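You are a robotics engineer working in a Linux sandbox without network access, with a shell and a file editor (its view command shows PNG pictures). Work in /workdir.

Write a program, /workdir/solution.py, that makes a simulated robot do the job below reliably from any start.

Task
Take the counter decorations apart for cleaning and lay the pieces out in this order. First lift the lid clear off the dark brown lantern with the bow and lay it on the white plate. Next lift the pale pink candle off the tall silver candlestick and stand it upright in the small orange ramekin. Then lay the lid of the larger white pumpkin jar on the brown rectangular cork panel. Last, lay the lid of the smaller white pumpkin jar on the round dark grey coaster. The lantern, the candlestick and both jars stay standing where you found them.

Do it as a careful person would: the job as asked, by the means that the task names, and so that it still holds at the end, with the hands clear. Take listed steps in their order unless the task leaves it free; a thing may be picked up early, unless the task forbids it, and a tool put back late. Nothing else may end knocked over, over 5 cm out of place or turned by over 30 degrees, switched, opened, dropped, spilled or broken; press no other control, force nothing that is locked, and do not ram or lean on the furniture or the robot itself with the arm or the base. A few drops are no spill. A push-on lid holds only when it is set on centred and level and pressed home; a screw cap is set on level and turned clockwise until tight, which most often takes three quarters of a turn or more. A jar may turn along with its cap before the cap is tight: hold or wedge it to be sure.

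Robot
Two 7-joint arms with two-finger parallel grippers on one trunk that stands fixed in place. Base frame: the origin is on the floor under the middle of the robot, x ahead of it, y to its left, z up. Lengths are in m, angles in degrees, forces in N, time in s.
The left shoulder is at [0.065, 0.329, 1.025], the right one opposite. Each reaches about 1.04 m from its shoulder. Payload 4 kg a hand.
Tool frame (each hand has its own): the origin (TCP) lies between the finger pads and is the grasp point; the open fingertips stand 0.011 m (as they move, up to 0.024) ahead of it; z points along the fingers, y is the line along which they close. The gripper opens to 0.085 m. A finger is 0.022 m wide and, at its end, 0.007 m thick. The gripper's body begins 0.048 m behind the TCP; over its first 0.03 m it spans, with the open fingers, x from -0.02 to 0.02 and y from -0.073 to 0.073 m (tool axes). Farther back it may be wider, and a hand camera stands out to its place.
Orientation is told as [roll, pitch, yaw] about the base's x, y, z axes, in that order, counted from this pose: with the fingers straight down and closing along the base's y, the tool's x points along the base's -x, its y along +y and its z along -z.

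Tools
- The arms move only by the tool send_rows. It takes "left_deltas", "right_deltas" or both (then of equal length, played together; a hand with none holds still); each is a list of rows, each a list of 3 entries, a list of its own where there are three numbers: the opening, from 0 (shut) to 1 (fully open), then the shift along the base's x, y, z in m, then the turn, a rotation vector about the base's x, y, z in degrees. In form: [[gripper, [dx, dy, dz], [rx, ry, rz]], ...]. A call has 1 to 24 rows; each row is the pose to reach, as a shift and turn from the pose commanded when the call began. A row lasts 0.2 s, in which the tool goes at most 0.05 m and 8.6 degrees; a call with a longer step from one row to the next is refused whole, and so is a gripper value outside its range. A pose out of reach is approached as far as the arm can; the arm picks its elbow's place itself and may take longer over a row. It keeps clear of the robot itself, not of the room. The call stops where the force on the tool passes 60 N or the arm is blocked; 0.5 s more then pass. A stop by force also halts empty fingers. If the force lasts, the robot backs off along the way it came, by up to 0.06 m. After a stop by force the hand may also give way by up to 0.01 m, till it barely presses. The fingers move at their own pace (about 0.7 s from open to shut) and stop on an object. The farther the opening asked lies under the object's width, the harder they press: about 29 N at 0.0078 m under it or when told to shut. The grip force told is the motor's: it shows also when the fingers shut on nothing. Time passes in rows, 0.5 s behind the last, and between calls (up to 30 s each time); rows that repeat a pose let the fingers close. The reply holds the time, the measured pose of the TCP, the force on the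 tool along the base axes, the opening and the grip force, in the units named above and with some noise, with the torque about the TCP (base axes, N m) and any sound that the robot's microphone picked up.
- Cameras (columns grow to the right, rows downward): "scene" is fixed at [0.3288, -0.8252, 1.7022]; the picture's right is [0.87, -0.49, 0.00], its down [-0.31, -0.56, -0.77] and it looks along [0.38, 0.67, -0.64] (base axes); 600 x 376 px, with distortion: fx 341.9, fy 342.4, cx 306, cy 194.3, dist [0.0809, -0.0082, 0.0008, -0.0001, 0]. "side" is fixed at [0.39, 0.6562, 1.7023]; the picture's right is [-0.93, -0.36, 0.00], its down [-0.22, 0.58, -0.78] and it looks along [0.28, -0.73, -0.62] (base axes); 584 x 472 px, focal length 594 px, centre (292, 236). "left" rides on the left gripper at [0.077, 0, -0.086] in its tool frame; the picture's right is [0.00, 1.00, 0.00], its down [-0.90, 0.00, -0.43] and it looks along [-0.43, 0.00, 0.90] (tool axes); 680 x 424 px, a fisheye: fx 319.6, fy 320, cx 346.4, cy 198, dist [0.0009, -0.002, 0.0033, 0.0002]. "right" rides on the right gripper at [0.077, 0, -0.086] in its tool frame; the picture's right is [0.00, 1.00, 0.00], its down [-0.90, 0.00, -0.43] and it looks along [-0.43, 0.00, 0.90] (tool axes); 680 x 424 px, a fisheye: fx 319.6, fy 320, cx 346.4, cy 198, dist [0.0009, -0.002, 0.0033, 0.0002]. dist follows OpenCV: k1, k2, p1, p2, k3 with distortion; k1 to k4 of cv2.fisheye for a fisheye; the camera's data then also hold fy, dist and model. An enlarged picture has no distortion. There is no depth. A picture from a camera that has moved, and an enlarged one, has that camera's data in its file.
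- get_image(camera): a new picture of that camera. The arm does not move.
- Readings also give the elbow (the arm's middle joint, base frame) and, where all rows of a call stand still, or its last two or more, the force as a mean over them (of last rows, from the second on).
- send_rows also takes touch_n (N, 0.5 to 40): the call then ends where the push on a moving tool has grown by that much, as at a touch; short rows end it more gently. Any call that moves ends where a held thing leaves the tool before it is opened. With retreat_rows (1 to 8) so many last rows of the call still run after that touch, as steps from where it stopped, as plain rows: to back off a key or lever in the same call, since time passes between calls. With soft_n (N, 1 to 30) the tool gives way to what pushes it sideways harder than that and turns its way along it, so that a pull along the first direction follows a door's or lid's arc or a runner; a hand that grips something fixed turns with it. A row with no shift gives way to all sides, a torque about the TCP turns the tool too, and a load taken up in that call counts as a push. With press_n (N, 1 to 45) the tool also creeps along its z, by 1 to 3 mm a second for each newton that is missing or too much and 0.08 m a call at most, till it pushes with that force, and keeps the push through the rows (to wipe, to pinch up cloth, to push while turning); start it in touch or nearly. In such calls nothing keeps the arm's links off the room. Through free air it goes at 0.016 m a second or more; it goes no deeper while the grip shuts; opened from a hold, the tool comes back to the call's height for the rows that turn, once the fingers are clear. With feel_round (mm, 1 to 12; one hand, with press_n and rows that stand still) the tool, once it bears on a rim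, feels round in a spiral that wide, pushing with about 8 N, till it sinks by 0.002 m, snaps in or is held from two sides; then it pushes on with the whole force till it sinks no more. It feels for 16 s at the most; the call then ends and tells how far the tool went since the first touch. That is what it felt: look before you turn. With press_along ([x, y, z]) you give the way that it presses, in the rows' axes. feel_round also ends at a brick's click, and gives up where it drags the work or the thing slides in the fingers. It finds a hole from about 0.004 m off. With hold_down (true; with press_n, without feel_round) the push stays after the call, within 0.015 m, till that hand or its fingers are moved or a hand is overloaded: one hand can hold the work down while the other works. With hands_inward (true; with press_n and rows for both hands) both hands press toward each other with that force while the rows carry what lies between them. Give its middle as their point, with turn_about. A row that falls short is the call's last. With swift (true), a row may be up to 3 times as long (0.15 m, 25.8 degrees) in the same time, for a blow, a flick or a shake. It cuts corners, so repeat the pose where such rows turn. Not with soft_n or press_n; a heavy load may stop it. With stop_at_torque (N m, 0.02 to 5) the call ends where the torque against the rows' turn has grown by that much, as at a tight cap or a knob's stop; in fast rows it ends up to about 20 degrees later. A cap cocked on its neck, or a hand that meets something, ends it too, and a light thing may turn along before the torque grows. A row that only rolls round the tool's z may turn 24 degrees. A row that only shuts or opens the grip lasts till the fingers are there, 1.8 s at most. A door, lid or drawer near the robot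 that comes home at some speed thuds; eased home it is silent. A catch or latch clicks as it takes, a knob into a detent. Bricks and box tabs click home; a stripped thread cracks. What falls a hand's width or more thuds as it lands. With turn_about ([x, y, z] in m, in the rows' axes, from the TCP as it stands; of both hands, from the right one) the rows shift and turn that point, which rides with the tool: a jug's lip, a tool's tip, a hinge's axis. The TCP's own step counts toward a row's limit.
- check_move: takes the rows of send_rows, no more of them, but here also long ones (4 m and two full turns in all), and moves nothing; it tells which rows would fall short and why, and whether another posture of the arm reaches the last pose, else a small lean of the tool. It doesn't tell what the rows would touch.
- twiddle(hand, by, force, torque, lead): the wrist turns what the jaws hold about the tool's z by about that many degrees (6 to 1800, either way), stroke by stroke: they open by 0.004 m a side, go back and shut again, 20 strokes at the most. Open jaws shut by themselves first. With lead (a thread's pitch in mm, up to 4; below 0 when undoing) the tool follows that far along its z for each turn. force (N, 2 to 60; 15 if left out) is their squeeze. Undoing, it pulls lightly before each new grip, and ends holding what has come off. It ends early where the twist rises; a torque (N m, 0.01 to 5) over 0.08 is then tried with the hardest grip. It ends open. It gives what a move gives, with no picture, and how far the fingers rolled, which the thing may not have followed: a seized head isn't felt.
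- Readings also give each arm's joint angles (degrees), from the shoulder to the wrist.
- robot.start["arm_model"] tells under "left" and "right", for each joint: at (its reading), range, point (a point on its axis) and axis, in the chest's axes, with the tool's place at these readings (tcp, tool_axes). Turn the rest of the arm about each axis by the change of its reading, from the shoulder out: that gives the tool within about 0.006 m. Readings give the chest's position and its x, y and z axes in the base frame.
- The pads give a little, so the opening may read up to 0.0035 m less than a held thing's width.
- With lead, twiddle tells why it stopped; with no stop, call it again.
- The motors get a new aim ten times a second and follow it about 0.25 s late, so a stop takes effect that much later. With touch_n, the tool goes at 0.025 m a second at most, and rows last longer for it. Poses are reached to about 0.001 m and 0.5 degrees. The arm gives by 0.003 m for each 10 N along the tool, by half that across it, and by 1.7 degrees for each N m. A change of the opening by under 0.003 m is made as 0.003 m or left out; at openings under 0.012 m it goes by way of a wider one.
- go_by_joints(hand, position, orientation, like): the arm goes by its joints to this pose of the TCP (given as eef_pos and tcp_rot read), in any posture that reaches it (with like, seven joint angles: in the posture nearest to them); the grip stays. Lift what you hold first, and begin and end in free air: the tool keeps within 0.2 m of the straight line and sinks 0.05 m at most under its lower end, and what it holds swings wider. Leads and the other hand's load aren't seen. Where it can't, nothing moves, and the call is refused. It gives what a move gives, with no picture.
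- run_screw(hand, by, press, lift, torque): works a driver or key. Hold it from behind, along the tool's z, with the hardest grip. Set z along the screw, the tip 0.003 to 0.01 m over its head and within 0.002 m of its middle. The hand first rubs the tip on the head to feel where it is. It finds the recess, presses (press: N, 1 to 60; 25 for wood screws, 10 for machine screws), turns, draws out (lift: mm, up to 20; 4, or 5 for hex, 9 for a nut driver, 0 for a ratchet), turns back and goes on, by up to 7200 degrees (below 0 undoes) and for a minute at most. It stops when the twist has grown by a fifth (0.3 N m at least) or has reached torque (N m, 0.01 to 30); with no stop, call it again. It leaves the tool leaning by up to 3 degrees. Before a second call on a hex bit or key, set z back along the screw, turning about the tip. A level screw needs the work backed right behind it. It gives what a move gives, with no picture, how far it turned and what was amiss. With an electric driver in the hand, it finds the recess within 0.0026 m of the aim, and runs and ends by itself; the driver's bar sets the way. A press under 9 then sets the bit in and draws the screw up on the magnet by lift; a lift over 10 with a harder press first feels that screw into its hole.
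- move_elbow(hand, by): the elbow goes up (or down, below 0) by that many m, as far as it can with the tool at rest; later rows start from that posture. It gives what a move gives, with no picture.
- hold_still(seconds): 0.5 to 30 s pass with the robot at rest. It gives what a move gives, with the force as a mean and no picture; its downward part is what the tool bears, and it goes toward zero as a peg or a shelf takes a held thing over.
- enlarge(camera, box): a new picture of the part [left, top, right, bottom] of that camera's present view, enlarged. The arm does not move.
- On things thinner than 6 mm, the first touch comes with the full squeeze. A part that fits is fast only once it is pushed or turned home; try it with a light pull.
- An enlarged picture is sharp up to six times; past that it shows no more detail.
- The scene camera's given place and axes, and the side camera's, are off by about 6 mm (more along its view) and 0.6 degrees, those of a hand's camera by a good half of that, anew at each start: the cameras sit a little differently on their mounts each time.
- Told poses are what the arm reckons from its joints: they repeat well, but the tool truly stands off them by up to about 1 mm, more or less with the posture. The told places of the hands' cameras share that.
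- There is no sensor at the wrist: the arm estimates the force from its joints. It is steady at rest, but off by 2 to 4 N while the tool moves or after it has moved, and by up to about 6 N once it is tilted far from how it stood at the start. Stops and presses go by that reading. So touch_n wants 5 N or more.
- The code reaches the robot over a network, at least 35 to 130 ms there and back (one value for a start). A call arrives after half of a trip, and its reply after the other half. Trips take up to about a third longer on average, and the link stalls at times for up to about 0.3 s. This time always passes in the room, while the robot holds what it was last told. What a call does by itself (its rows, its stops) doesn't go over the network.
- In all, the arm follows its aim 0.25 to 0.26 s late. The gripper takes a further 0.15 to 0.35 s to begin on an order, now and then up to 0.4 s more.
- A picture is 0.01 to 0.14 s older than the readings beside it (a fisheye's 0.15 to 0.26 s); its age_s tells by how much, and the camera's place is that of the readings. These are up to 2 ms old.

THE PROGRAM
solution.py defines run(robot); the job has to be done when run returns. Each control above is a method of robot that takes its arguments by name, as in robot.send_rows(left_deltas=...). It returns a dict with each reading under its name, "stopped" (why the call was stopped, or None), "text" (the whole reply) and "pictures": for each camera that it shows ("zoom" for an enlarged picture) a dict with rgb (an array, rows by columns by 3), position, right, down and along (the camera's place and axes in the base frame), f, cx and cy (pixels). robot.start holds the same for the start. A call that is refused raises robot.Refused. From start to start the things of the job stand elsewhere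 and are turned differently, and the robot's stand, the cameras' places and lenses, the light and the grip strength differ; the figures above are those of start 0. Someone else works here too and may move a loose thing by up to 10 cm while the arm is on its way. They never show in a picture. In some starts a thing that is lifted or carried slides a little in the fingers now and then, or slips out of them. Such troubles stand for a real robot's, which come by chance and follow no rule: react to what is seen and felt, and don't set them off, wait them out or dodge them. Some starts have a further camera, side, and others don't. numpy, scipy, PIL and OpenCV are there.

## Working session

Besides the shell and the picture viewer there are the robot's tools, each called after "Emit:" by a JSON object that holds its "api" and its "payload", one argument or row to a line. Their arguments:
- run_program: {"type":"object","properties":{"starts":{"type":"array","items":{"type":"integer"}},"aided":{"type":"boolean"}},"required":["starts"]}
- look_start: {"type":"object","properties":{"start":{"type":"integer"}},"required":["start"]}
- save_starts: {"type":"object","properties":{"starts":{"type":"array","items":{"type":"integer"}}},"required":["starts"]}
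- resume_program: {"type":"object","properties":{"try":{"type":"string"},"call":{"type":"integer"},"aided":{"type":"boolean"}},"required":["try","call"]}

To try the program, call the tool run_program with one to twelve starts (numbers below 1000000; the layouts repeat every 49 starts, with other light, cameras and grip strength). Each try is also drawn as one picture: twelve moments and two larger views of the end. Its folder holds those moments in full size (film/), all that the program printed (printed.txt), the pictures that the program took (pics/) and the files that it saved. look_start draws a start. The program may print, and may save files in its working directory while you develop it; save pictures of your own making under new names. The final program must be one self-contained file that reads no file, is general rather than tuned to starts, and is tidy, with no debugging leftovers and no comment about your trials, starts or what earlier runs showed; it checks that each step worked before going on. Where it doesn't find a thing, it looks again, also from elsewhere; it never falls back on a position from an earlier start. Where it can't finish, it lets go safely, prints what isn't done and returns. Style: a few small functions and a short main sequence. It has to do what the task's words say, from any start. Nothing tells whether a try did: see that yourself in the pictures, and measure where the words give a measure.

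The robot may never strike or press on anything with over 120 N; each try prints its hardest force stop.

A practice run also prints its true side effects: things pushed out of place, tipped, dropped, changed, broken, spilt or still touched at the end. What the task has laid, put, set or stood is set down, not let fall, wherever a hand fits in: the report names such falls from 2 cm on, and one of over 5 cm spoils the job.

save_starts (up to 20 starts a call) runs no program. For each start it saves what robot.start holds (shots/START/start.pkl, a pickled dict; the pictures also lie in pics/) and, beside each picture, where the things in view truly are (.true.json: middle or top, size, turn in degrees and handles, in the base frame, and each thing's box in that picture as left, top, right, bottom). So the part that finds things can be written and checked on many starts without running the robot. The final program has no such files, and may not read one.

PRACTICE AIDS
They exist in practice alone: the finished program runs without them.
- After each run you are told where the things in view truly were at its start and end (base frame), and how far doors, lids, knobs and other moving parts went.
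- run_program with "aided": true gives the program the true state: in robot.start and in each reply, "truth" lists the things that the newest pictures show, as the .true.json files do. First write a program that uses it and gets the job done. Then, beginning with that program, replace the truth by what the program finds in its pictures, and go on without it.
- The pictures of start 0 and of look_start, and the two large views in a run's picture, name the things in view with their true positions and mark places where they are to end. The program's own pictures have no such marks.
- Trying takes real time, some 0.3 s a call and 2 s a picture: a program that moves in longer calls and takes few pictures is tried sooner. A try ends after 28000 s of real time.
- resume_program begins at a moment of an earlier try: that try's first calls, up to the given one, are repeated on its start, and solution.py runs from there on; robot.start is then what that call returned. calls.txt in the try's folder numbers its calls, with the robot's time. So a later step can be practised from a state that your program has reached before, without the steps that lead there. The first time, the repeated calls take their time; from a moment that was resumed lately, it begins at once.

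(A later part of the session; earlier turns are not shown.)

```bash
cd /workdir; ls; ls dev; wc -l dev/*.py; cat dev/p_head.py dev/p_move.py
```

```text
dev
pics
runs
shots
solution.py
start0
base.py
cab.py
e1.py
fake.py
feas.py
geo.py
kin.py
m1.png
m2.png
m3.png
mont.py
p_aid.py
p_head.py
p_job0.py
p_move.py
t1.py
t2.py
tab.py
tab.txt
tab2.py
   45 dev/base.py
   11 dev/cab.py
   52 dev/e1.py
   42 dev/fake.py
   49 dev/feas.py
   37 dev/geo.py
   23 dev/kin.py
   14 dev/mont.py
   60 dev/p_aid.py
   39 dev/p_head.py
  181 dev/p_job0.py
  213 dev/p_move.py
   13 dev/t1.py
   15 dev/t2.py
   17 dev/tab.py
   19 dev/tab2.py
  830 total
"""Take the counter decorations apart and lay the pieces out."""
from collections import namedtuple

import cv2
import numpy as np
from scipy.spatial.transform import Rotation

UP = np.array([0.0, 0.0, 1.0])
COUNTER = 0.915
CABINET_FROM_EDGE, CABINET_UNDERSIDE, WALL_FROM_EDGE = 0.275, 1.366, 0.59

Shape = namedtuple("Shape", "core profile")
SHAPES = {
    "lantern": Shape((0.06, 0.06), [(0, 0), (0, 0.217)]),
    "bow": Shape((0.008, 0.075), [(0, 0.1), (0, 0.285)]),
    "lantern lid": Shape((0.06, 0.06), [(0, 0), (0, 0.012)]),
    "knob": Shape((0, 0), [(0.05, 0.012), (0.035, 0.026), (0.022, 0.038), (0.02, 0.045)]),
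    "candlestick": Shape((0, 0), [(0.062, 0), (0.021, 0.04), (0.021, 0.3)]),
    "candle": Shape((0, 0), [(0.018, 0), (0.013, 0.047), (0.0075, 0.094)]),
    "large jar": Shape((0, 0), [(0.065, 0), (0.1, 0.04), (0.113, 0.09), (0.106, 0.125), (0.09, 0.155), (0.065, 0.185)]),
    "small jar": Shape((0, 0), [(0.055, 0), (0.085, 0.035), (0.096, 0.08), (0.09, 0.112), (0.076, 0.139), (0.055, 0.165)]),
    "large lid": Shape((0, 0), [(0.066, 0), (0.066, 0.014), (0.0112, 0.033), (0.0112, 0.06)]),
    "small lid": Shape((0, 0), [(0.057, 0), (0.057, 0.014), (0.0112, 0.033), (0.0112, 0.06)]),
    "plate": Shape((0, 0), [(0.1, 0), (0.1, 0.02)]),
    "ramekin": Shape((0, 0), [(0.038, 0), (0.044, 0.045)]),
    "cork panel": Shape((0.12, 0.06), [(0, 0), (0, 0.015)]),
    "coaster": Shape((0, 0), [(0.048, 0), (0.048, 0.007)]),
    "green vase": Shape((0, 0), [(0.048, 0), (0.059, 0.03), (0.059, 0.18), (0.048, 0.21), (0.048, 0.235)]),
    "yellow vase": Shape((0, 0), [(0.04, 0), (0.058, 0.06), (0.058, 0.15), (0.036, 0.2), (0.038, 0.221)]),
    "storage jar": Shape((0, 0), [(0.049, 0), (0.049, 0.14), (0.044, 0.165)]),
    "basket": Shape((0.075, 0.115), [(0.01, 0), (0.015, 0.18)]),
    "books": Shape((0.14, 0.25), [(0, 0), (0, 0.085)]),
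}


class Trouble(Exception):
    """A step did not go as it should."""


# ---------------------------------------------------------------- moving
# A pose is (x, y, z, heading, tilt): the fingers lean from straight down by tilt toward
# heading, close along a level line, and the hand's camera is on top.

FINGERS_DOWN = np.diag([-1.0, 1.0, -1.0])
CAMERA_IN_HAND = np.array([0.077, 0.0, -0.086])
FULL_OPENING = 0.085
HAND_BALLS = [(0, 0, z, 0.039) for z in np.arange(-0.09, -0.25, -0.03)] + [
    (0, 0, -0.275, 0.048), (0, 0, -0.309, 0.052), (-0.04, 0, -0.103, 0.022),
    (0.075, 0, -0.095, 0.021), (0.052, -0.027, -0.148, 0.023), (0.052, 0.027, -0.148, 0.023)]


def ahead(heading):
    angle = np.radians(heading)
    return np.stack([np.cos(angle), np.sin(angle), 0 * angle], -1)


def tool_axes(pose):
    forward, tilt = ahead(pose[..., 3]), np.radians(pose[..., 4:5])
    x, z = forward * np.cos(tilt) + UP * np.sin(tilt), forward * np.sin(tilt) - UP * np.cos(tilt)
    return np.stack([x, np.cross(z, x), z], -1)


def shifted(pose, shift):
    return np.concatenate([pose[..., :3] + shift, pose[..., 3:]], -1)


def solid_distance(points, shape, place):
    """Distance of points from a thing, taken as a stack of slabs."""
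    rel, forward = points - place[:3], ahead(place[3])
    flat = np.abs([rel @ forward, rel @ np.cross(UP, forward)]).T - shape.core
    out = np.linalg.norm(np.maximum(flat, 0), axis=1) + np.minimum(flat.max(1), 0)
    r, z = np.array(shape.profile).T
    side = out[:, None] - np.maximum(r[1:], r[:-1])
    over = np.maximum(z[:-1] - rel[:, 2:], rel[:, 2:] - z[1:])
    return (np.hypot(np.maximum(side, 0), np.maximum(over, 0)) + np.minimum(np.maximum(side, over), 0)).min(1)


def room_distance(points, edge, places):
    """Distance of points from the furniture and from the things on the counter."""
    depth, z = (points - edge[:3]) @ ahead(edge[3]), points[:, 2]
    blocks = [(-depth, z - COUNTER), (CABINET_FROM_EDGE - depth, CABINET_UNDERSIDE - z)]
    gap = np.min([np.hypot(np.maximum(a, 0), np.maximum(b, 0)) + np.minimum(np.maximum(a, b), 0)
                  for a, b in blocks] + [WALL_FROM_EDGE - depth], 0)
    for name, place in places.items():
        shape = SHAPES[name]
        radius, top = np.max(shape.profile, 0) + (np.hypot(*shape.core) + 0.12, place[2] + 0.12)
        near = (z < top) & ((points[:, 0] - place[0]) ** 2 + (points[:, 1] - place[1]) ** 2 < radius ** 2)
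        gap[near] = np.minimum(gap[near], solid_distance(points[near], shape, place))
    return gap


def minimise(cost, low, high, count=160, rounds=5):
    """Random search that narrows round its best samples; the box's middle is among the first."""
    rng = np.random.default_rng(0)
    low, high = np.array(low, float), np.array(high, float)
    samples = np.vstack([(low + high) / 2, rng.uniform(low, high, (2 * count, len(low)))])
    for k in range(rounds):
        best = samples[np.argsort(cost(samples))[:count // 16]]
        spread = (high - low) * 0.14 * 0.6 ** k
        samples = np.vstack([best, np.clip(rng.normal(best[rng.integers(len(best), size=count)], spread), low, high)])
    return best[0]


def polyline(corners, steps=4):
    """Poses along straight legs; corners is (..., corner, 5)."""
    at = np.linspace(0, corners.shape[-2] - 1, (corners.shape[-2] - 1) * steps + 1)
    return np.array([np.interp(at, np.arange(len(unit)), unit) for unit in np.eye(corners.shape[-2])]).T @ corners


def arc(start, goal, bends, count):
    """Poses along cubic curves from start to goal whose two inner control points are bent aside."""
    t = np.linspace(0, 1, count + 1)[:, None]
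    return start + t * (goal - start) + np.hstack([3 * t * (1 - t) ** 2, 3 * t * t * (1 - t)]) @ bends


class Arm:
    """One arm: its readings, a model of its links, and its moves."""

    def __init__(self, cell, side):
        self.cell, self.side = cell, side
        self.opening, self.load = FULL_OPENING, np.zeros((0, 4))
        start = cell.robot.start
        model, chest = start["arm_model"][side], np.array(start["chest axes"])
        self.zero, self.limits = np.radians(model["at"]), np.radians(model["range"])
        self.points = np.array(model["point"] + [model["tcp"]]) @ chest + start["chest position"]
        self.axes = np.array(model["axis"]) @ chest
        self.tool = (np.array(model["tool_axes"]) @ chest).T

    def read(self, what):
        return np.array(self.cell.readings[f"{self.side}_{what}"])

    @property
    def frame(self):
        return Rotation.from_euler("xyz", self.read("tcp_rot"), degrees=True).as_matrix() @ FINGERS_DOWN

    @property
    def pose(self):
        _, y, z = self.frame.T
        heading = np.degrees(np.arctan2(y[0], -y[1]))
        return np.r_[self.read("eef_pos"), heading, np.degrees(np.arctan2(z @ ahead(heading), -z[2]))]

    def chain(self, joints):
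        """Joint points (with the TCP last), joint axes and tool axes for many postures."""
        turn, points, axes = np.eye(3)[None], [np.tile(self.points[0], (len(joints), 1))], []
        for j, axis in enumerate(self.axes):
            turn = turn @ Rotation.from_rotvec(np.outer(joints[:, j] - self.zero[j], axis)).as_matrix()
            axes.append(turn @ axis)
            points.append(points[-1] + turn @ (self.points[j + 1] - self.points[j]))
        return np.stack(points, 1), np.stack(axes, 1), turn @ self.tool

    def track(self, joints, poses, steps):
        """Follow poses by the least motion of the joints, as the controller does."""
        wanted = tool_axes(poses)
        for k in range(steps + 1):
            points, axes, tool = self.chain(joints)
            turn = Rotation.from_matrix(wanted @ tool.transpose(0, 2, 1)).as_rotvec()
            error = np.hstack([poses[:, :3] - points[:, 7], 0.3 * turn])
            if k == steps:
                return joints, points, np.linalg.norm(error, axis=1)
            lever = np.concatenate([np.cross(axes, points[:, 7:] - points[:, :7]), 0.3 * axes], 2)
            step = (lever @ np.linalg.solve(lever.transpose(0, 2, 1) @ lever + 2e-4 * np.eye(6), error[..., None]))[..., 0]
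            joints = np.clip(joints + step / np.maximum(1, np.abs(step).max(1, keepdims=True) / 0.4), *self.limits.T)

    def balls(self, poses, points):
        """Centres and radii of balls that cover the links, the hand and its load."""
        half = self.opening / 2
        fingers = [(0, s * y, z, r) for s in (-1, 1) for y, z, r in (
            (half + 0.005, 0.012, 0.012), (half + 0.006, -0.008, 0.012), (half + 0.012, -0.032, 0.021),
            (half / 2 + 0.031, -0.058, 0.02), (0.046, -0.08, 0.02))]
        hand = np.vstack([HAND_BALLS, fingers, self.load])
        links = polyline(points[:, [1, 3, 5]], 6)[:, 3:-1]
        centres = poses[:, None, :3] + hand[:, :3] @ tool_axes(poses).transpose(0, 2, 1)
        return np.hstack([links, centres]), np.r_[np.full(links.shape[1], 0.05), hand[:, 3]]

    def risk(self, paths, skip=()):
        """For each path a cost for nearness and strain, and its least clearance (below 0 if out of reach)."""
        joints, cost, least = np.tile(np.radians(self.read("joint angles")), (len(paths), 1)), 0, 1
        lead_in = arc(self.pose, paths[:, :1], np.zeros((2, 5)), 6)
        for poses in lead_in.transpose(1, 0, 2)[1:]:
            joints = self.track(joints, poses, 2)[0]
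        for poses in paths.transpose(1, 0, 2):
            joints, points, miss = self.track(joints, poses, 3)
            centres, radii = self.balls(poses, points)
            gaps = self.cell.distance(centres, self, skip) - radii
            slack = np.minimum(joints - self.limits[:, 0], self.limits[:, 1] - joints)
            cost = cost + np.exp(-np.maximum(gaps, -0.03) / 0.008).sum(1) + np.exp(-slack / 0.08).sum(1) + miss * 1000
            least = np.minimum(least, np.where(miss < 0.004, gaps.min(1), -miss))
        return cost, least

    def choose(self, legs, low, high, skip=(), price=None):
        """Of the moves that legs makes from parameters between low and high, the safest."""
        def cost(params):
            return self.risk(polyline(legs(params)), skip)[0] + (price(params) if price else 0)
        corners = legs(minimise(cost, low, high)[None])
        least = self.risk(polyline(corners), skip)[1][0]
        DEBUG('choose', self.side, corners[0], least)
        if least < 0:
            raise Trouble("no clear way for the hand")
        return corners[0]

    def travel(self, goal):
        """Go to a pose along a curve that keeps clear of everything known."""
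        start = self.pose
        count = int(np.max(np.abs(goal - start) / (0.02, 0.02, 0.02, 5, 5))) + 6
        most = np.tile([0.25, 0.25, 0.25, 40, 8 if len(self.load) else 30], 2)

        def cost(bends):
            return self.risk(arc(start, goal, bends.reshape(-1, 2, 5), count))[0] + 0.3 * ((bends / most) ** 2).sum(1)
        bends = np.zeros(10)
        if cost(bends[None])[0] > 0.3:
            bends = minimise(cost, -most, most, count=64, rounds=7)
        path = arc(start, goal, bends.reshape(2, 5), count)
        least = self.risk(path[None])[1][0]
        DEBUG('travel', self.side, goal, least)
        if least < min(0, self.risk(path[None, :1])[1][0] - 0.002):
            raise Trouble("no clear way for the arm")
        self.follow(path)

    def follow(self, path, stride=0.03, **options):
        """Send a path as rows; tell whether the arm was stopped on the way."""
        steps = np.diff(path, axis=0)
        work = np.maximum(np.linalg.norm(steps[:, :3], axis=1) / stride, np.hypot(*steps[:, 3:].T) / 7)
        work = np.r_[0, np.cumsum(work + 1e-6)]
        at = np.linspace(0, work[-1], int(work[-1]) + 2)[1:]
        path = np.stack([np.interp(at, work, column) for column in path.T], 1)
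        for poses in np.array_split(path, (len(path) + 23) // 24):
            turns = Rotation.from_matrix(tool_axes(poses) @ self.frame.T).as_rotvec(degrees=True)
            shifts = poses[:, :3] - self.read("eef_pos")
            rows = [[self.opening / FULL_OPENING, s.tolist(), t.tolist()] for s, t in zip(shifts, turns)]
            reply = self.cell.call("send_rows", **{self.side + "_deltas": rows}, **options)
            DEBUG('rows', self.side, self.pose, poses[-1], reply)
            if reply["stopped"] and "touch_n" in options:
                return True
            if reply["stopped"] or np.linalg.norm(self.read("eef_pos") - poses[-1, :3]) > 0.008:
                raise Trouble(f"the {self.side} arm fell short: {reply['stopped']}")
        return False

    def go(self, goal, stride=0.02, **options):
        return self.follow(np.array([self.pose, goal]), stride, **options)

    def set_opening(self, opening):
        self.opening = opening
        self.cell.call("send_rows", **{self.side + "_deltas": [[opening / FULL_OPENING, [0, 0, 0], [0, 0, 0]]]})

    def take_posture(self, pose):
        """Go by the joints to a pose in free air, with the elbow up and outward."""
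        out = 1 if self.side == "right" else -1
        angles = Rotation.from_matrix(tool_axes(pose) @ FINGERS_DOWN).as_euler("xyz", degrees=True)
        self.cell.call("go_by_joints", hand=self.side, position=pose[:3].tolist(), orientation=angles.tolist(),
                       like=[45 * out, -35, 15 * out, 105, 35 * out, 55, -35 * out])
```

```bash
cd /workdir; cat dev/p_job0.py dev/p_aid.py dev/fake.py dev/geo.py dev/tab.py dev/mont.py
```

```text
# ---------------------------------------------------------------- the job

Step = namedtuple("Step", "piece home target side seat tilts corner opening widths lean play")
STEPS = [
    Step("lantern lid", "lantern", "plate", "left", 0.012, (24, 34), (-0.002, 0.0385), 0.06, (0.036, 0.047), 0, 0.002),
    Step("candle", "candlestick", "ramekin", "right", 0.004, (76, 90), (0.0225, 0.064), 0.06, (0.014, 0.032), 10, 0.008),
    Step("large lid", "large jar", "cork panel", "right", 0.015, (55, 70), (0.011, 0.039), 0.055, (0.018, 0.028), 0, 0.01),
    Step("small lid", "small jar", "coaster", "right", 0.007, (50, 70), (0.011, 0.039), 0.055, (0.018, 0.028), 0, 0.002),
]
REST = {"left": np.array([0.3, 0.33, 1.3, 0, 60]), "right": np.array([0.3, -0.33, 1.3, 0, 60])}
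PARTS = {"lantern": ("bow", -0.068), "lantern lid": ("knob", 0)}


class Cell:
    """The robot with its newest readings, and where things are known to stand."""

    def __init__(self, robot):
        self.robot, self.readings = robot, dict(robot.start)
        self.edge, self.places = None, {}
        self.arms = {side: Arm(self, side) for side in REST}

    def call(self, control, **arguments):
        try:
            reply = getattr(self.robot, control)(**arguments)
        except self.robot.Refused as refusal:
            raise Trouble(f"{control} was refused: {refusal}") from None
        self.readings.update(reply)
        WATCH(self, control, arguments, reply)
        return reply

    def other(self, arm):
        return self.arms["left" if arm.side == "right" else "right"]

    def distance(self, points, arm, skip=()):
        """Distance of points from all that an arm could hit, its fellow included."""
        places = {name: place for name, place in self.places.items() if name not in skip}
        for name, (part, offset) in PARTS.items():
            if name in places:
                places[part] = shifted(places[name], offset * ahead(places[name][3]))
        flat, other = points.reshape(-1, 3), self.other(arm)
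        joints = other.chain(np.radians(other.read("joint angles"))[None])[0]
        fellow = cdist(flat, polyline(joints[0, [1, 3, 5, 7]], 5)).min(1) - 0.09
        return np.minimum(room_distance(flat, self.edge, places), fellow).reshape(points.shape[:-1])


def look_at(arm, point, elevations=(35, 75), ranges=(0.28, 0.5), headings=(-100, 100)):
    """Bring a hand's camera to a clear view of a point."""
    def legs(params):
        heading, elevation, distance = params.T
        pose = np.c_[np.tile(point, (len(params), 1)), heading, 104 - elevation]
        sight = tool_axes(np.c_[pose[:, :4], 90 - elevation])[..., 2]
        return shifted(pose, -distance[:, None] * sight - tool_axes(pose) @ CAMERA_IN_HAND)[:, None]

    def price(params):
        pose = legs(params)[:, 0]
        camera = pose[:, :3] + tool_axes(pose) @ CAMERA_IN_HAND
        share = np.linspace(0.2, 0.9, 12)[:, None]
        gaps = arm.cell.distance(point + share * (camera[:, None] - point), arm) + 0.0
        return np.exp(-gaps / 0.02).sum(1) + params[:, 2]
    low, high = zip(headings, elevations, ranges)
    arm.travel(arm.choose(legs, low, high, price=price)[0])


def grip_poses(step, place, heading, tilt):
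    """Poses that put the pads' lowest corner where the piece is to be gripped."""
    pose = np.stack(np.broadcast_arrays(*place[:3], heading, tilt), -1)
    return shifted(pose, step.corner[0] * ahead(heading) + step.corner[1] * UP - tool_axes(pose) @ (-0.011, 0, 0.023))


def pick(cell, step, arm):
    def legs(params):
        grip = grip_poses(step, cell.places[step.piece], *params.T)
        back = 0.07 * UP if step.tilts[1] < 45 else 0.02 * UP - 0.09 * tool_axes(grip)[..., 2]
        return np.stack([shifted(grip, back), grip, shifted(grip, 0.03 * UP)], 1)
    arm.set_opening(step.opening)
    skip = (step.piece, step.home)
    entry, grip, lifted = arm.choose(legs, (-70, step.tilts[0]), (70, step.tilts[1]), (step.piece,), lambda p: (p[:, 0] / 60) ** 2)
    arm.travel(entry)
    SHOT(cell, arm.side, 'entry ' + step.piece, step.piece)
    SYNC(cell)
    place = cell.places[step.piece]
    entry, grip2, lifted = legs(grip[None, 3:])[0]
    if np.linalg.norm(grip2 - grip) > 0.01:
        raise Trouble(f"the {step.piece} has moved")
    arm.go(grip2, 0.012)
    arm.set_opening(0)
    shape = SHAPES[step.piece]
    turn = ahead(np.arange(0, 360, 22.5))
    outline = shape.profile[0][0] * turn + np.clip(turn * 0.085, -shape.core[0], shape.core[0])
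    points = np.vstack([[0, 0, 0], outline @ [ahead(place[3]), ahead(place[3] + 90), UP]]) + place[:3]
    foot = (place[:3] - arm.read("eef_pos")) @ arm.frame
    arm.load = np.c_[(points + 0.012 * UP - arm.read("eef_pos")) @ arm.frame, np.full(len(points), 0.004)]
    del cell.places[step.piece]
    arm.go(shifted(lifted, (0.008 if step.piece == 'lantern lid' else 0) * ahead(0.)), 0.008)
    check_grip(step, arm)
    return foot, grip[4]


def check_grip(step, arm):
    if not step.widths[0] < arm.read("width") < step.widths[1]:
        raise Trouble(f"the {step.piece} is not in the fingers")


def put(cell, step, arm, foot, tilt):
    watcher = cell.other(arm)

    def legs(params):
        heading, lean, dx, dy, slope = params.T
        seat = cell.places[step.target][:3] + np.c_[dx, dy, 0 * dx + step.seat]
        pose = np.c_[seat, heading, tilt + lean]
        down = shifted(pose, -tool_axes(pose) @ foot)
        hover = shifted(down, (SHAPES[step.target].profile[-1][1] + 0.02) * UP)
        return np.stack([shifted(hover, -0.13 * tool_axes(np.c_[pose[:, :4], slope])[..., 2]), hover, down], 1)
    play, lean = step.play, step.lean + 1e-3

    def price(p):
        return (p[:, 0] / 90) ** 2 + (p[:, 1] / lean) ** 2 + (p[:, 2:4] ** 2).sum(1) / play ** 2 + (p[:, 4] / 90) ** 2
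    planned = cell.places[step.target]
    entry, hover, down = arm.choose(legs, (-90, -lean, -play, -play, 0), (90, lean, play, play, 80), (step.target,), price)
    arm.travel(entry)
    check_grip(step, arm)
    SHOT(cell, arm.side, 'carry ' + step.piece)
    look_at(watcher, planned[:3] + (step.seat + 0.03) * UP)
    SHOT(cell, watcher.side, 'watch entry ' + step.target, step.target)
    SHOT(cell, 'scene', 'watch entry ' + step.target)
    for goal in (hover, shifted(down, 0.012 * UP)):
        SYNC(cell)
        if np.linalg.norm(cell.places[step.target][:2] - planned[:2]) > 0.005:
            arm.go(entry)
            rest(watcher)
            return False
        arm.go(goal)
        check_grip(step, arm)
        if goal is hover:
            SHOT(cell, watcher.side, 'watch hover ' + step.target, step.target)
    arm.go(shifted(down, -0.012 * UP), 0.0012, touch_n=5)
    DEBUG('touch', arm.side, arm.pose - down)
    arm.set_opening(float(arm.read("width")) + 0.018)
    arm.load = arm.load[:0]
    arm.follow(np.array([arm.pose, hover, entry]), 0.015)
    SHOT(cell, watcher.side, 'watch done ' + step.target, step.piece)
    SHOT(cell, arm.side, 'own done ' + step.target, step.piece)
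    SYNC(cell)
    rest(watcher)
    return True


def rest(arm):
    if np.abs(arm.pose - REST[arm.side]).max() > 1 or np.abs(arm.pose - REST[arm.side])[:3].max() > 0.01:
        arm.travel(REST[arm.side])
        arm.take_posture(REST[arm.side])


def run(robot):
    cell = Cell(robot)
    SYNC(cell)
    for arm in cell.arms.values():
        arm.take_posture(REST[arm.side])
    for arm in cell.arms.values():
        sign = 1 if arm.side == 'left' else -1
        for pose in ([0.3, 0.52 * sign, 1.3, -12 * sign, 62], [0.3, 0.08 * sign, 1.3, 0, 62]):
            arm.go(np.array(pose), 0.045)
            SHOT(cell, arm.side, 'survey')
        arm.go(REST[arm.side], 0.045)
    SHOT(cell, 'scene', 'survey')
    for step in STEPS:
        arm = cell.arms[step.side]
        for attempt in range(3):
            try:
                SYNC(cell)
                hold = pick(cell, step, arm)
                while not put(cell, step, arm, *hold):
                    print('target moved')
                rest(arm)
                break
            except Trouble as trouble:
                print('TROUBLE', trouble)
                AFTER(cell, step, arm)
                if 'moved' not in str(trouble):
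                    return
    SHOT(cell, 'scene', 'end'); SHOT(cell, 'left', 'end'); SHOT(cell, 'right', 'end')


# ---- development aids
import pickle, time
from scipy.spatial.distance import cdist
np.set_printoptions(precision=4, suppress=True, linewidth=200)
NAMES = {'lantern lid': 'lantern lid', 'side plate': 'plate', 'mauve cone candle': 'candle', 'orange ramekin': 'ramekin', 'large pumpkin jar lid': 'large lid',
         'small pumpkin jar lid': 'small lid', 'blistered cork panel': 'cork panel', 'slate coaster': 'coaster', 'silver candlestick': 'candlestick',
         'brown candle lantern': 'lantern', 'large pumpkin jar': 'large jar', 'small pumpkin jar': 'small jar'}
TRUE, SHOTS, STATE = {}, [], {'n': 0}
def note_truth(reply):
    for t in reply.get('truth', []):
        n = NAMES.get(t['name'])
        if n:
            TRUE[n] = np.r_[t['centre'][:2], t['foot_top_z'][0], t['yaw'] + (90 if 'lantern' in n else 0), t['tilt'], t['centre'][2]]
            if n == 'lantern': TRUE[n][:2] += 0.008 * ahead(TRUE[n][3])[:2]
def WATCH(cell, control, arguments, reply):
    STATE['n'] += 1
    old = dict(TRUE); note_truth(reply)
    held = STATE.get('held')
    for a in cell.arms.values():
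        if len(a.load):
            n = [s.piece for s in STEPS if s.piece not in cell.places][0]
            if n in TRUE:
                rel = np.r_[(np.r_[TRUE[n][:2], TRUE[n][5]] - a.read('eef_pos')) @ a.frame]
                if held is None or np.abs(rel - held).max() > 0.0025:
                    print('  HOLD', STATE['n'], n, rel, 'tilt', TRUE[n][4], 'w', a.read('width'), 'tcp', a.pose); STATE['held'] = rel
                old.pop(n, None)
    for n in old:
        if np.abs(old[n][:3] - TRUE[n][:3]).max() > 0.0025:
            print('  MOVED', STATE['n'], control, n, old[n], '->', TRUE[n], 'L', cell.arms['left'].pose, 'R', cell.arms['right'].pose)
    extra = [l for l in reply['text'].split('\n') if any(k in l for k in ('sound', 'heard', 'left the', 'thud', 'slip'))]
    if extra: print('  SOUND', STATE['n'], extra)
def SYNC(cell):
    if cell.edge is None:
        note_truth(cell.robot.start); L = TRUE['lantern lid'][:2].copy()
        cell.edge = np.r_[L[0] - 0.14, 0, COUNTER, 0]
        for n, o in {'green vase': (.342, .017), 'storage jar': (.2, .208), 'yellow vase': (.31, -.73), 'basket': (.01, -.84), 'books': (0, .56), 'large jar': (.26, -.33), 'small jar': (.23, -.545), 'lantern': (0, 0), 'candlestick': (0, .17)}.items():
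            cell.places[n] = np.r_[L + o, COUNTER, 0]; TRUE.setdefault(n, np.r_[cell.places[n], 0, 0])
    carrying = any(len(a.load) for a in cell.arms.values())
    for n, t in TRUE.items():
        if n in cell.places or not carrying: cell.places[n] = t[:4].copy()
def DEBUG(kind, side, *a):
    if kind == 'rows':
        pose, want, r = a
        if r['stopped'] or np.abs(pose - want)[:3].max() > 0.002: print('  rows', STATE['n'], side, pose, want, r[side + '_joint angles'], str(r['stopped'])[:90])
    elif kind == 'choose': print(kind, STATE['n'], side, a[0][-1], 'gap %.3f' % a[1], 'cpu %.0f' % time.process_time())
    elif kind == 'travel': print(kind, STATE['n'], side, a[0], 'gap %.3f' % a[1], 'cpu %.0f' % time.process_time())
    else: print(kind, STATE['n'], side, *a)
def keep(cell, pic, cam, tag):
    pic = dict(pic); pic['png'] = cv2.imencode('.png', pic.pop('rgb'))[1]
    SHOTS.append(dict(cam=cam, tag=tag, pic=pic, true=dict(TRUE), read={k: v for k, v in cell.readings.items() if k.startswith(('left_', 'right_'))}))
    pickle.dump(SHOTS[-1], open('shot_%02d.pkl' % len(SHOTS), 'wb'))
def SHOT(cell, cam, tag, name=None):
    pic = cell.call('get_image', camera=cam)['pictures'][cam]
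    keep(cell, pic, cam, tag)
def AFTER(cell, step, arm):
    cell.call('hold_still', seconds=2)
    for cam in ('scene', 'left', 'right'): SHOT(cell, cam, 'after trouble')
    print('after', step.piece, TRUE[step.piece])
"""Kinematic stand-in for the robot, to test the planner offline."""
import sys, pickle; sys.path.insert(0,'/workdir/dev')
import numpy as np
from tab import truth as tr
def load(files):
    g={}; exec(''.join(open('/workdir/dev/'+f).read() for f in files),g); return g
class Fake:
    class Refused(Exception): pass
    def __init__(s,g,n,move=None):
        s.g=g; s.start=pickle.load(open(f'/workdir/shots/{n}/start.pkl','rb')); s.T=tr(n)
        if move: move(s.T)
        s.start['truth']=[t for t in s.T.values() if 'size' in t]
        class C: robot=s
        s.arms={k:g['Arm'](C,k) for k in('left','right')}; s.r={k:v for k,v in s.start.items() if k.startswith(('left_','right_'))}; s.held=None
    def reply(s): return dict(s.r,stopped=None,text='',truth=[t for t in s.T.values() if 'size' in t],pictures={})
    def setq(s,side,q):
        Rot=s.g['Rotation']; P,A,R=s.arms[side].chain(q); s.r[side+'_joint angles']=np.degrees(q[0]); s.r[side+'_eef_pos']=P[0,7]
        s.r[side+'_tcp_rot']=Rot.from_matrix(R[0]@s.g['FINGERS_DOWN']).as_euler('xyz',degrees=True)
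    def pose(s,p,R):
        h=np.degrees(np.arctan2(R[0,1],-R[1,1])); return np.r_[p,h,np.degrees(np.arctan2(R[:,2]@s.g['ahead'](h),-R[2,2]))][None]
    def go_by_joints(s,hand,position,orientation,like):
        R=s.g['Rotation'].from_euler('xyz',orientation,degrees=True).as_matrix()@s.g['FINGERS_DOWN']
        s.setq(hand,s.arms[hand].track(np.radians([like]),s.pose(position,R),30)[0]); return s.reply()
    def send_rows(s,touch_n=None,**k):
        Rot=s.g['Rotation']; (side,rows),=k.items(); side=side[:-7]
        p=np.array(s.r[side+'_eef_pos']); R=Rot.from_euler('xyz',s.r[side+'_tcp_rot'],degrees=True).as_matrix()@s.g['FINGERS_DOWN']; q=np.radians([s.r[side+'_joint angles']])
        if touch_n: rows=rows[:len(rows)//2]
        for g,d,t in rows:
            q=s.arms[side].track(q,s.pose(p+d,Rot.from_rotvec(t,degrees=True).as_matrix()@R),4)[0]
        s.setq(side,q); p2=s.r[side+'_eef_pos']
        if g>0: s.r[side+'_width']=g*0.085; s.held=s.held if s.held and s.held[0]!=side else None
        elif not s.held:
            n=min((n for n in s.T if n.endswith(('lid','candle')) and 'size' in s.T[n]),key=lambda n:np.linalg.norm(s.T[n]['centre']-p2))
            s.held=(side,n,(s.T[n]['centre']-p2)@R); s.r[side+'_width']=0.0417 if 'lantern' in n else 0.023
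        if s.held and s.held[0]==side:
            t=s.T[s.held[1]]; c=p2+s.arms[side].chain(q)[2][0]@s.held[2]; t['centre']=c; t['foot_top_z']=[c[2]-t['size'][2]/2,0]
        return dict(s.reply(),stopped='touch' if touch_n else None)
    def hold_still(s,seconds): return s.reply()
if __name__=='__main__':
    for n in map(int,sys.argv[1:]):
        g=load(['p_head.py','p_move.py','p_job0.py','p_aid.py']); g['SHOT']=lambda *a:None
        print('== start',n); g['run'](Fake(g,n))
import numpy as np, cv2, json, pickle, glob, os
def load(path):
    p=json.load(open(path+'.json'))
    for k in ('position','right','down','along','dist'):
        if k in p: p[k]=np.array(p[k],float)
    p['rgb']=cv2.imread(path+'.png')[:,:,::-1].copy()
    return p
def start(s): return pickle.load(open(f'/workdir/shots/{s}/start.pkl','rb'))
def axes(p): return np.array([p['right'],p['down'],p['along']])
def project(p,P):
    P=np.asarray(P,float); c=(P-p['position'])@axes(p).T
    x,y,z=c[...,0],c[...,1],c[...,2]
    m=p.get('model')
    if m=='fisheye':
        r=np.hypot(x,y)+1e-12; t=np.arctan2(r,z); k=p['dist']; t2=t*t
        s=t*(1+t2*(k[0]+t2*(k[1]+t2*(k[2]+t2*k[3]))))/r; a,b=x*s,y*s
    else:
        z=np.maximum(z,1e-3); a,b=x/z,y/z
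        if m=='radial':
            k1,k2,p1,p2,k3=p['dist']; r2=a*a+b*b; g=1+r2*(k1+r2*(k2+r2*k3))
            a,b=a*g+2*p1*a*b+p2*(r2+2*a*a), b*g+p1*(r2+2*b*b)+2*p2*a*b
    return np.stack([p['cx']+p['f']*a,p['cy']+p.get('fy',p['f'])*b],-1)
def rays(p,uv):
    uv=np.asarray(uv,float).reshape(-1,1,2)
    K=np.array([[p['f'],0,p['cx']],[0,p.get('fy',p['f']),p['cy']],[0,0,1]])
    m=p.get('model')
    if m=='fisheye': n=cv2.fisheye.undistortPoints(uv,K,np.array(p['dist']))
    else: n=cv2.undistortPoints(uv,K,np.array(p['dist']) if m else None)
    d=np.c_[n.reshape(-1,2),np.ones(len(n))]@axes(p)
    return d/np.linalg.norm(d,axis=1,keepdims=True)
def onplane(p,uv,val,ax=2):
    d=rays(p,uv); return p['position']+d*((val-p['position'][ax])/d[:,ax])[:,None]
def draw(img,p,P,col=(0,255,0),closed=False,s=1):
    uv=(project(p,P)+0.5)*s-0.5
    cv2.polylines(img,[np.round(uv*8).astype(np.int32)],closed,col,1,cv2.LINE_AA,3)
def circ(c,r,n=48):
    a=np.linspace(0,2*np.pi,n); return np.array(c)+np.c_[r*np.cos(a),r*np.sin(a),0*a]
import json,glob,pickle,os,numpy as np
def truth(s):
    T={}
    for f in glob.glob(f'/workdir/shots/{s}/pics/*.true.json'):
        for t in json.load(open(f))['things']:
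            T[t['name']]=t
    return T
if __name__=='__main__':
    S=sorted(int(x) for x in os.listdir('shots'))
    names=set()
    for s in S: names|=set(truth(s))
    for n in sorted(names):
        if 'catalogue' in n: continue
        print(n)
        for s in S:
            t=truth(s).get(n)
            if t: print('  ',s,t['centre'],t['size'],t['yaw'],t['foot_top_z'],{k:v for k,v in t.items() if k not in('name','centre','size','yaw','tilt','foot_top_z','box')} or '')
import sys, cv2, numpy as np
def mont(files, cols, out, w=None, labels=None):
    ims=[cv2.imread(f) if isinstance(f,str) else f for f in files]
    if w: ims=[cv2.resize(i,(w,int(i.shape[0]*w/i.shape[1])),interpolation=cv2.INTER_AREA if i.shape[1]>w else cv2.INTER_CUBIC) for i in ims]
    H=max(i.shape[0] for i in ims); W=max(i.shape[1] for i in ims)
    rows=(len(ims)+cols-1)//cols
    M=np.zeros((rows*H,cols*W,3),np.uint8)
    for k,i in enumerate(ims):
        M[k//cols*H:k//cols*H+i.shape[0],k%cols*W:k%cols*W+i.shape[1]]=i
        if labels: cv2.putText(M,str(labels[k]),(k%cols*W+4,k//cols*H+16),0,0.55,(0,255,0),2)
    cv2.imwrite(out,M)
if __name__=='__main__':
    out=sys.argv[1]; cols=int(sys.argv[2]); w=int(sys.argv[3]); f=sys.argv[4:]
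    mont(f,cols,out,w or None,labels=[x.split('/')[-1][:-4] if 'shots' not in x else x.split('/')[1] for x in f])
```

```bash
cd /workdir; (OMP_NUM_THREADS=1 timeout 560 python3 dev/fake.py 0 1 2 4 5 6 7 8 9 10 11 12 13 14 15 16 17 > /tmp/fa.txt 2>&1 & OMP_NUM_THREADS=1 timeout 560 python3 dev/fake.py 18 19 20 21 22 23 24 25 26 27 28 29 30 31 32 33 34 35 > /tmp/fb.txt 2>&1; wait); grep -h -E "== start|TROUBLE|Error" /tmp/fa.txt /tmp/fb.txt | tr '\n' ' '
```

```text
== start 0 == start 1 == start 2 == start 4 == start 5 == start 6 == start 7 TROUBLE no clear way for the arm == start 8 TROUBLE no clear way for the arm == start 9 == start 10 == start 11 == start 12 == start 13 == start 14 == start 15 == start 16 == start 17 == start 18 == start 19 == start 20 == start 21 == start 22 == start 23 == start 24 == start 25 == start 26 == start 27 == start 28 == start 29 == start 30 == start 31 == start 32 == start 33 == start 34 == start 35 
```

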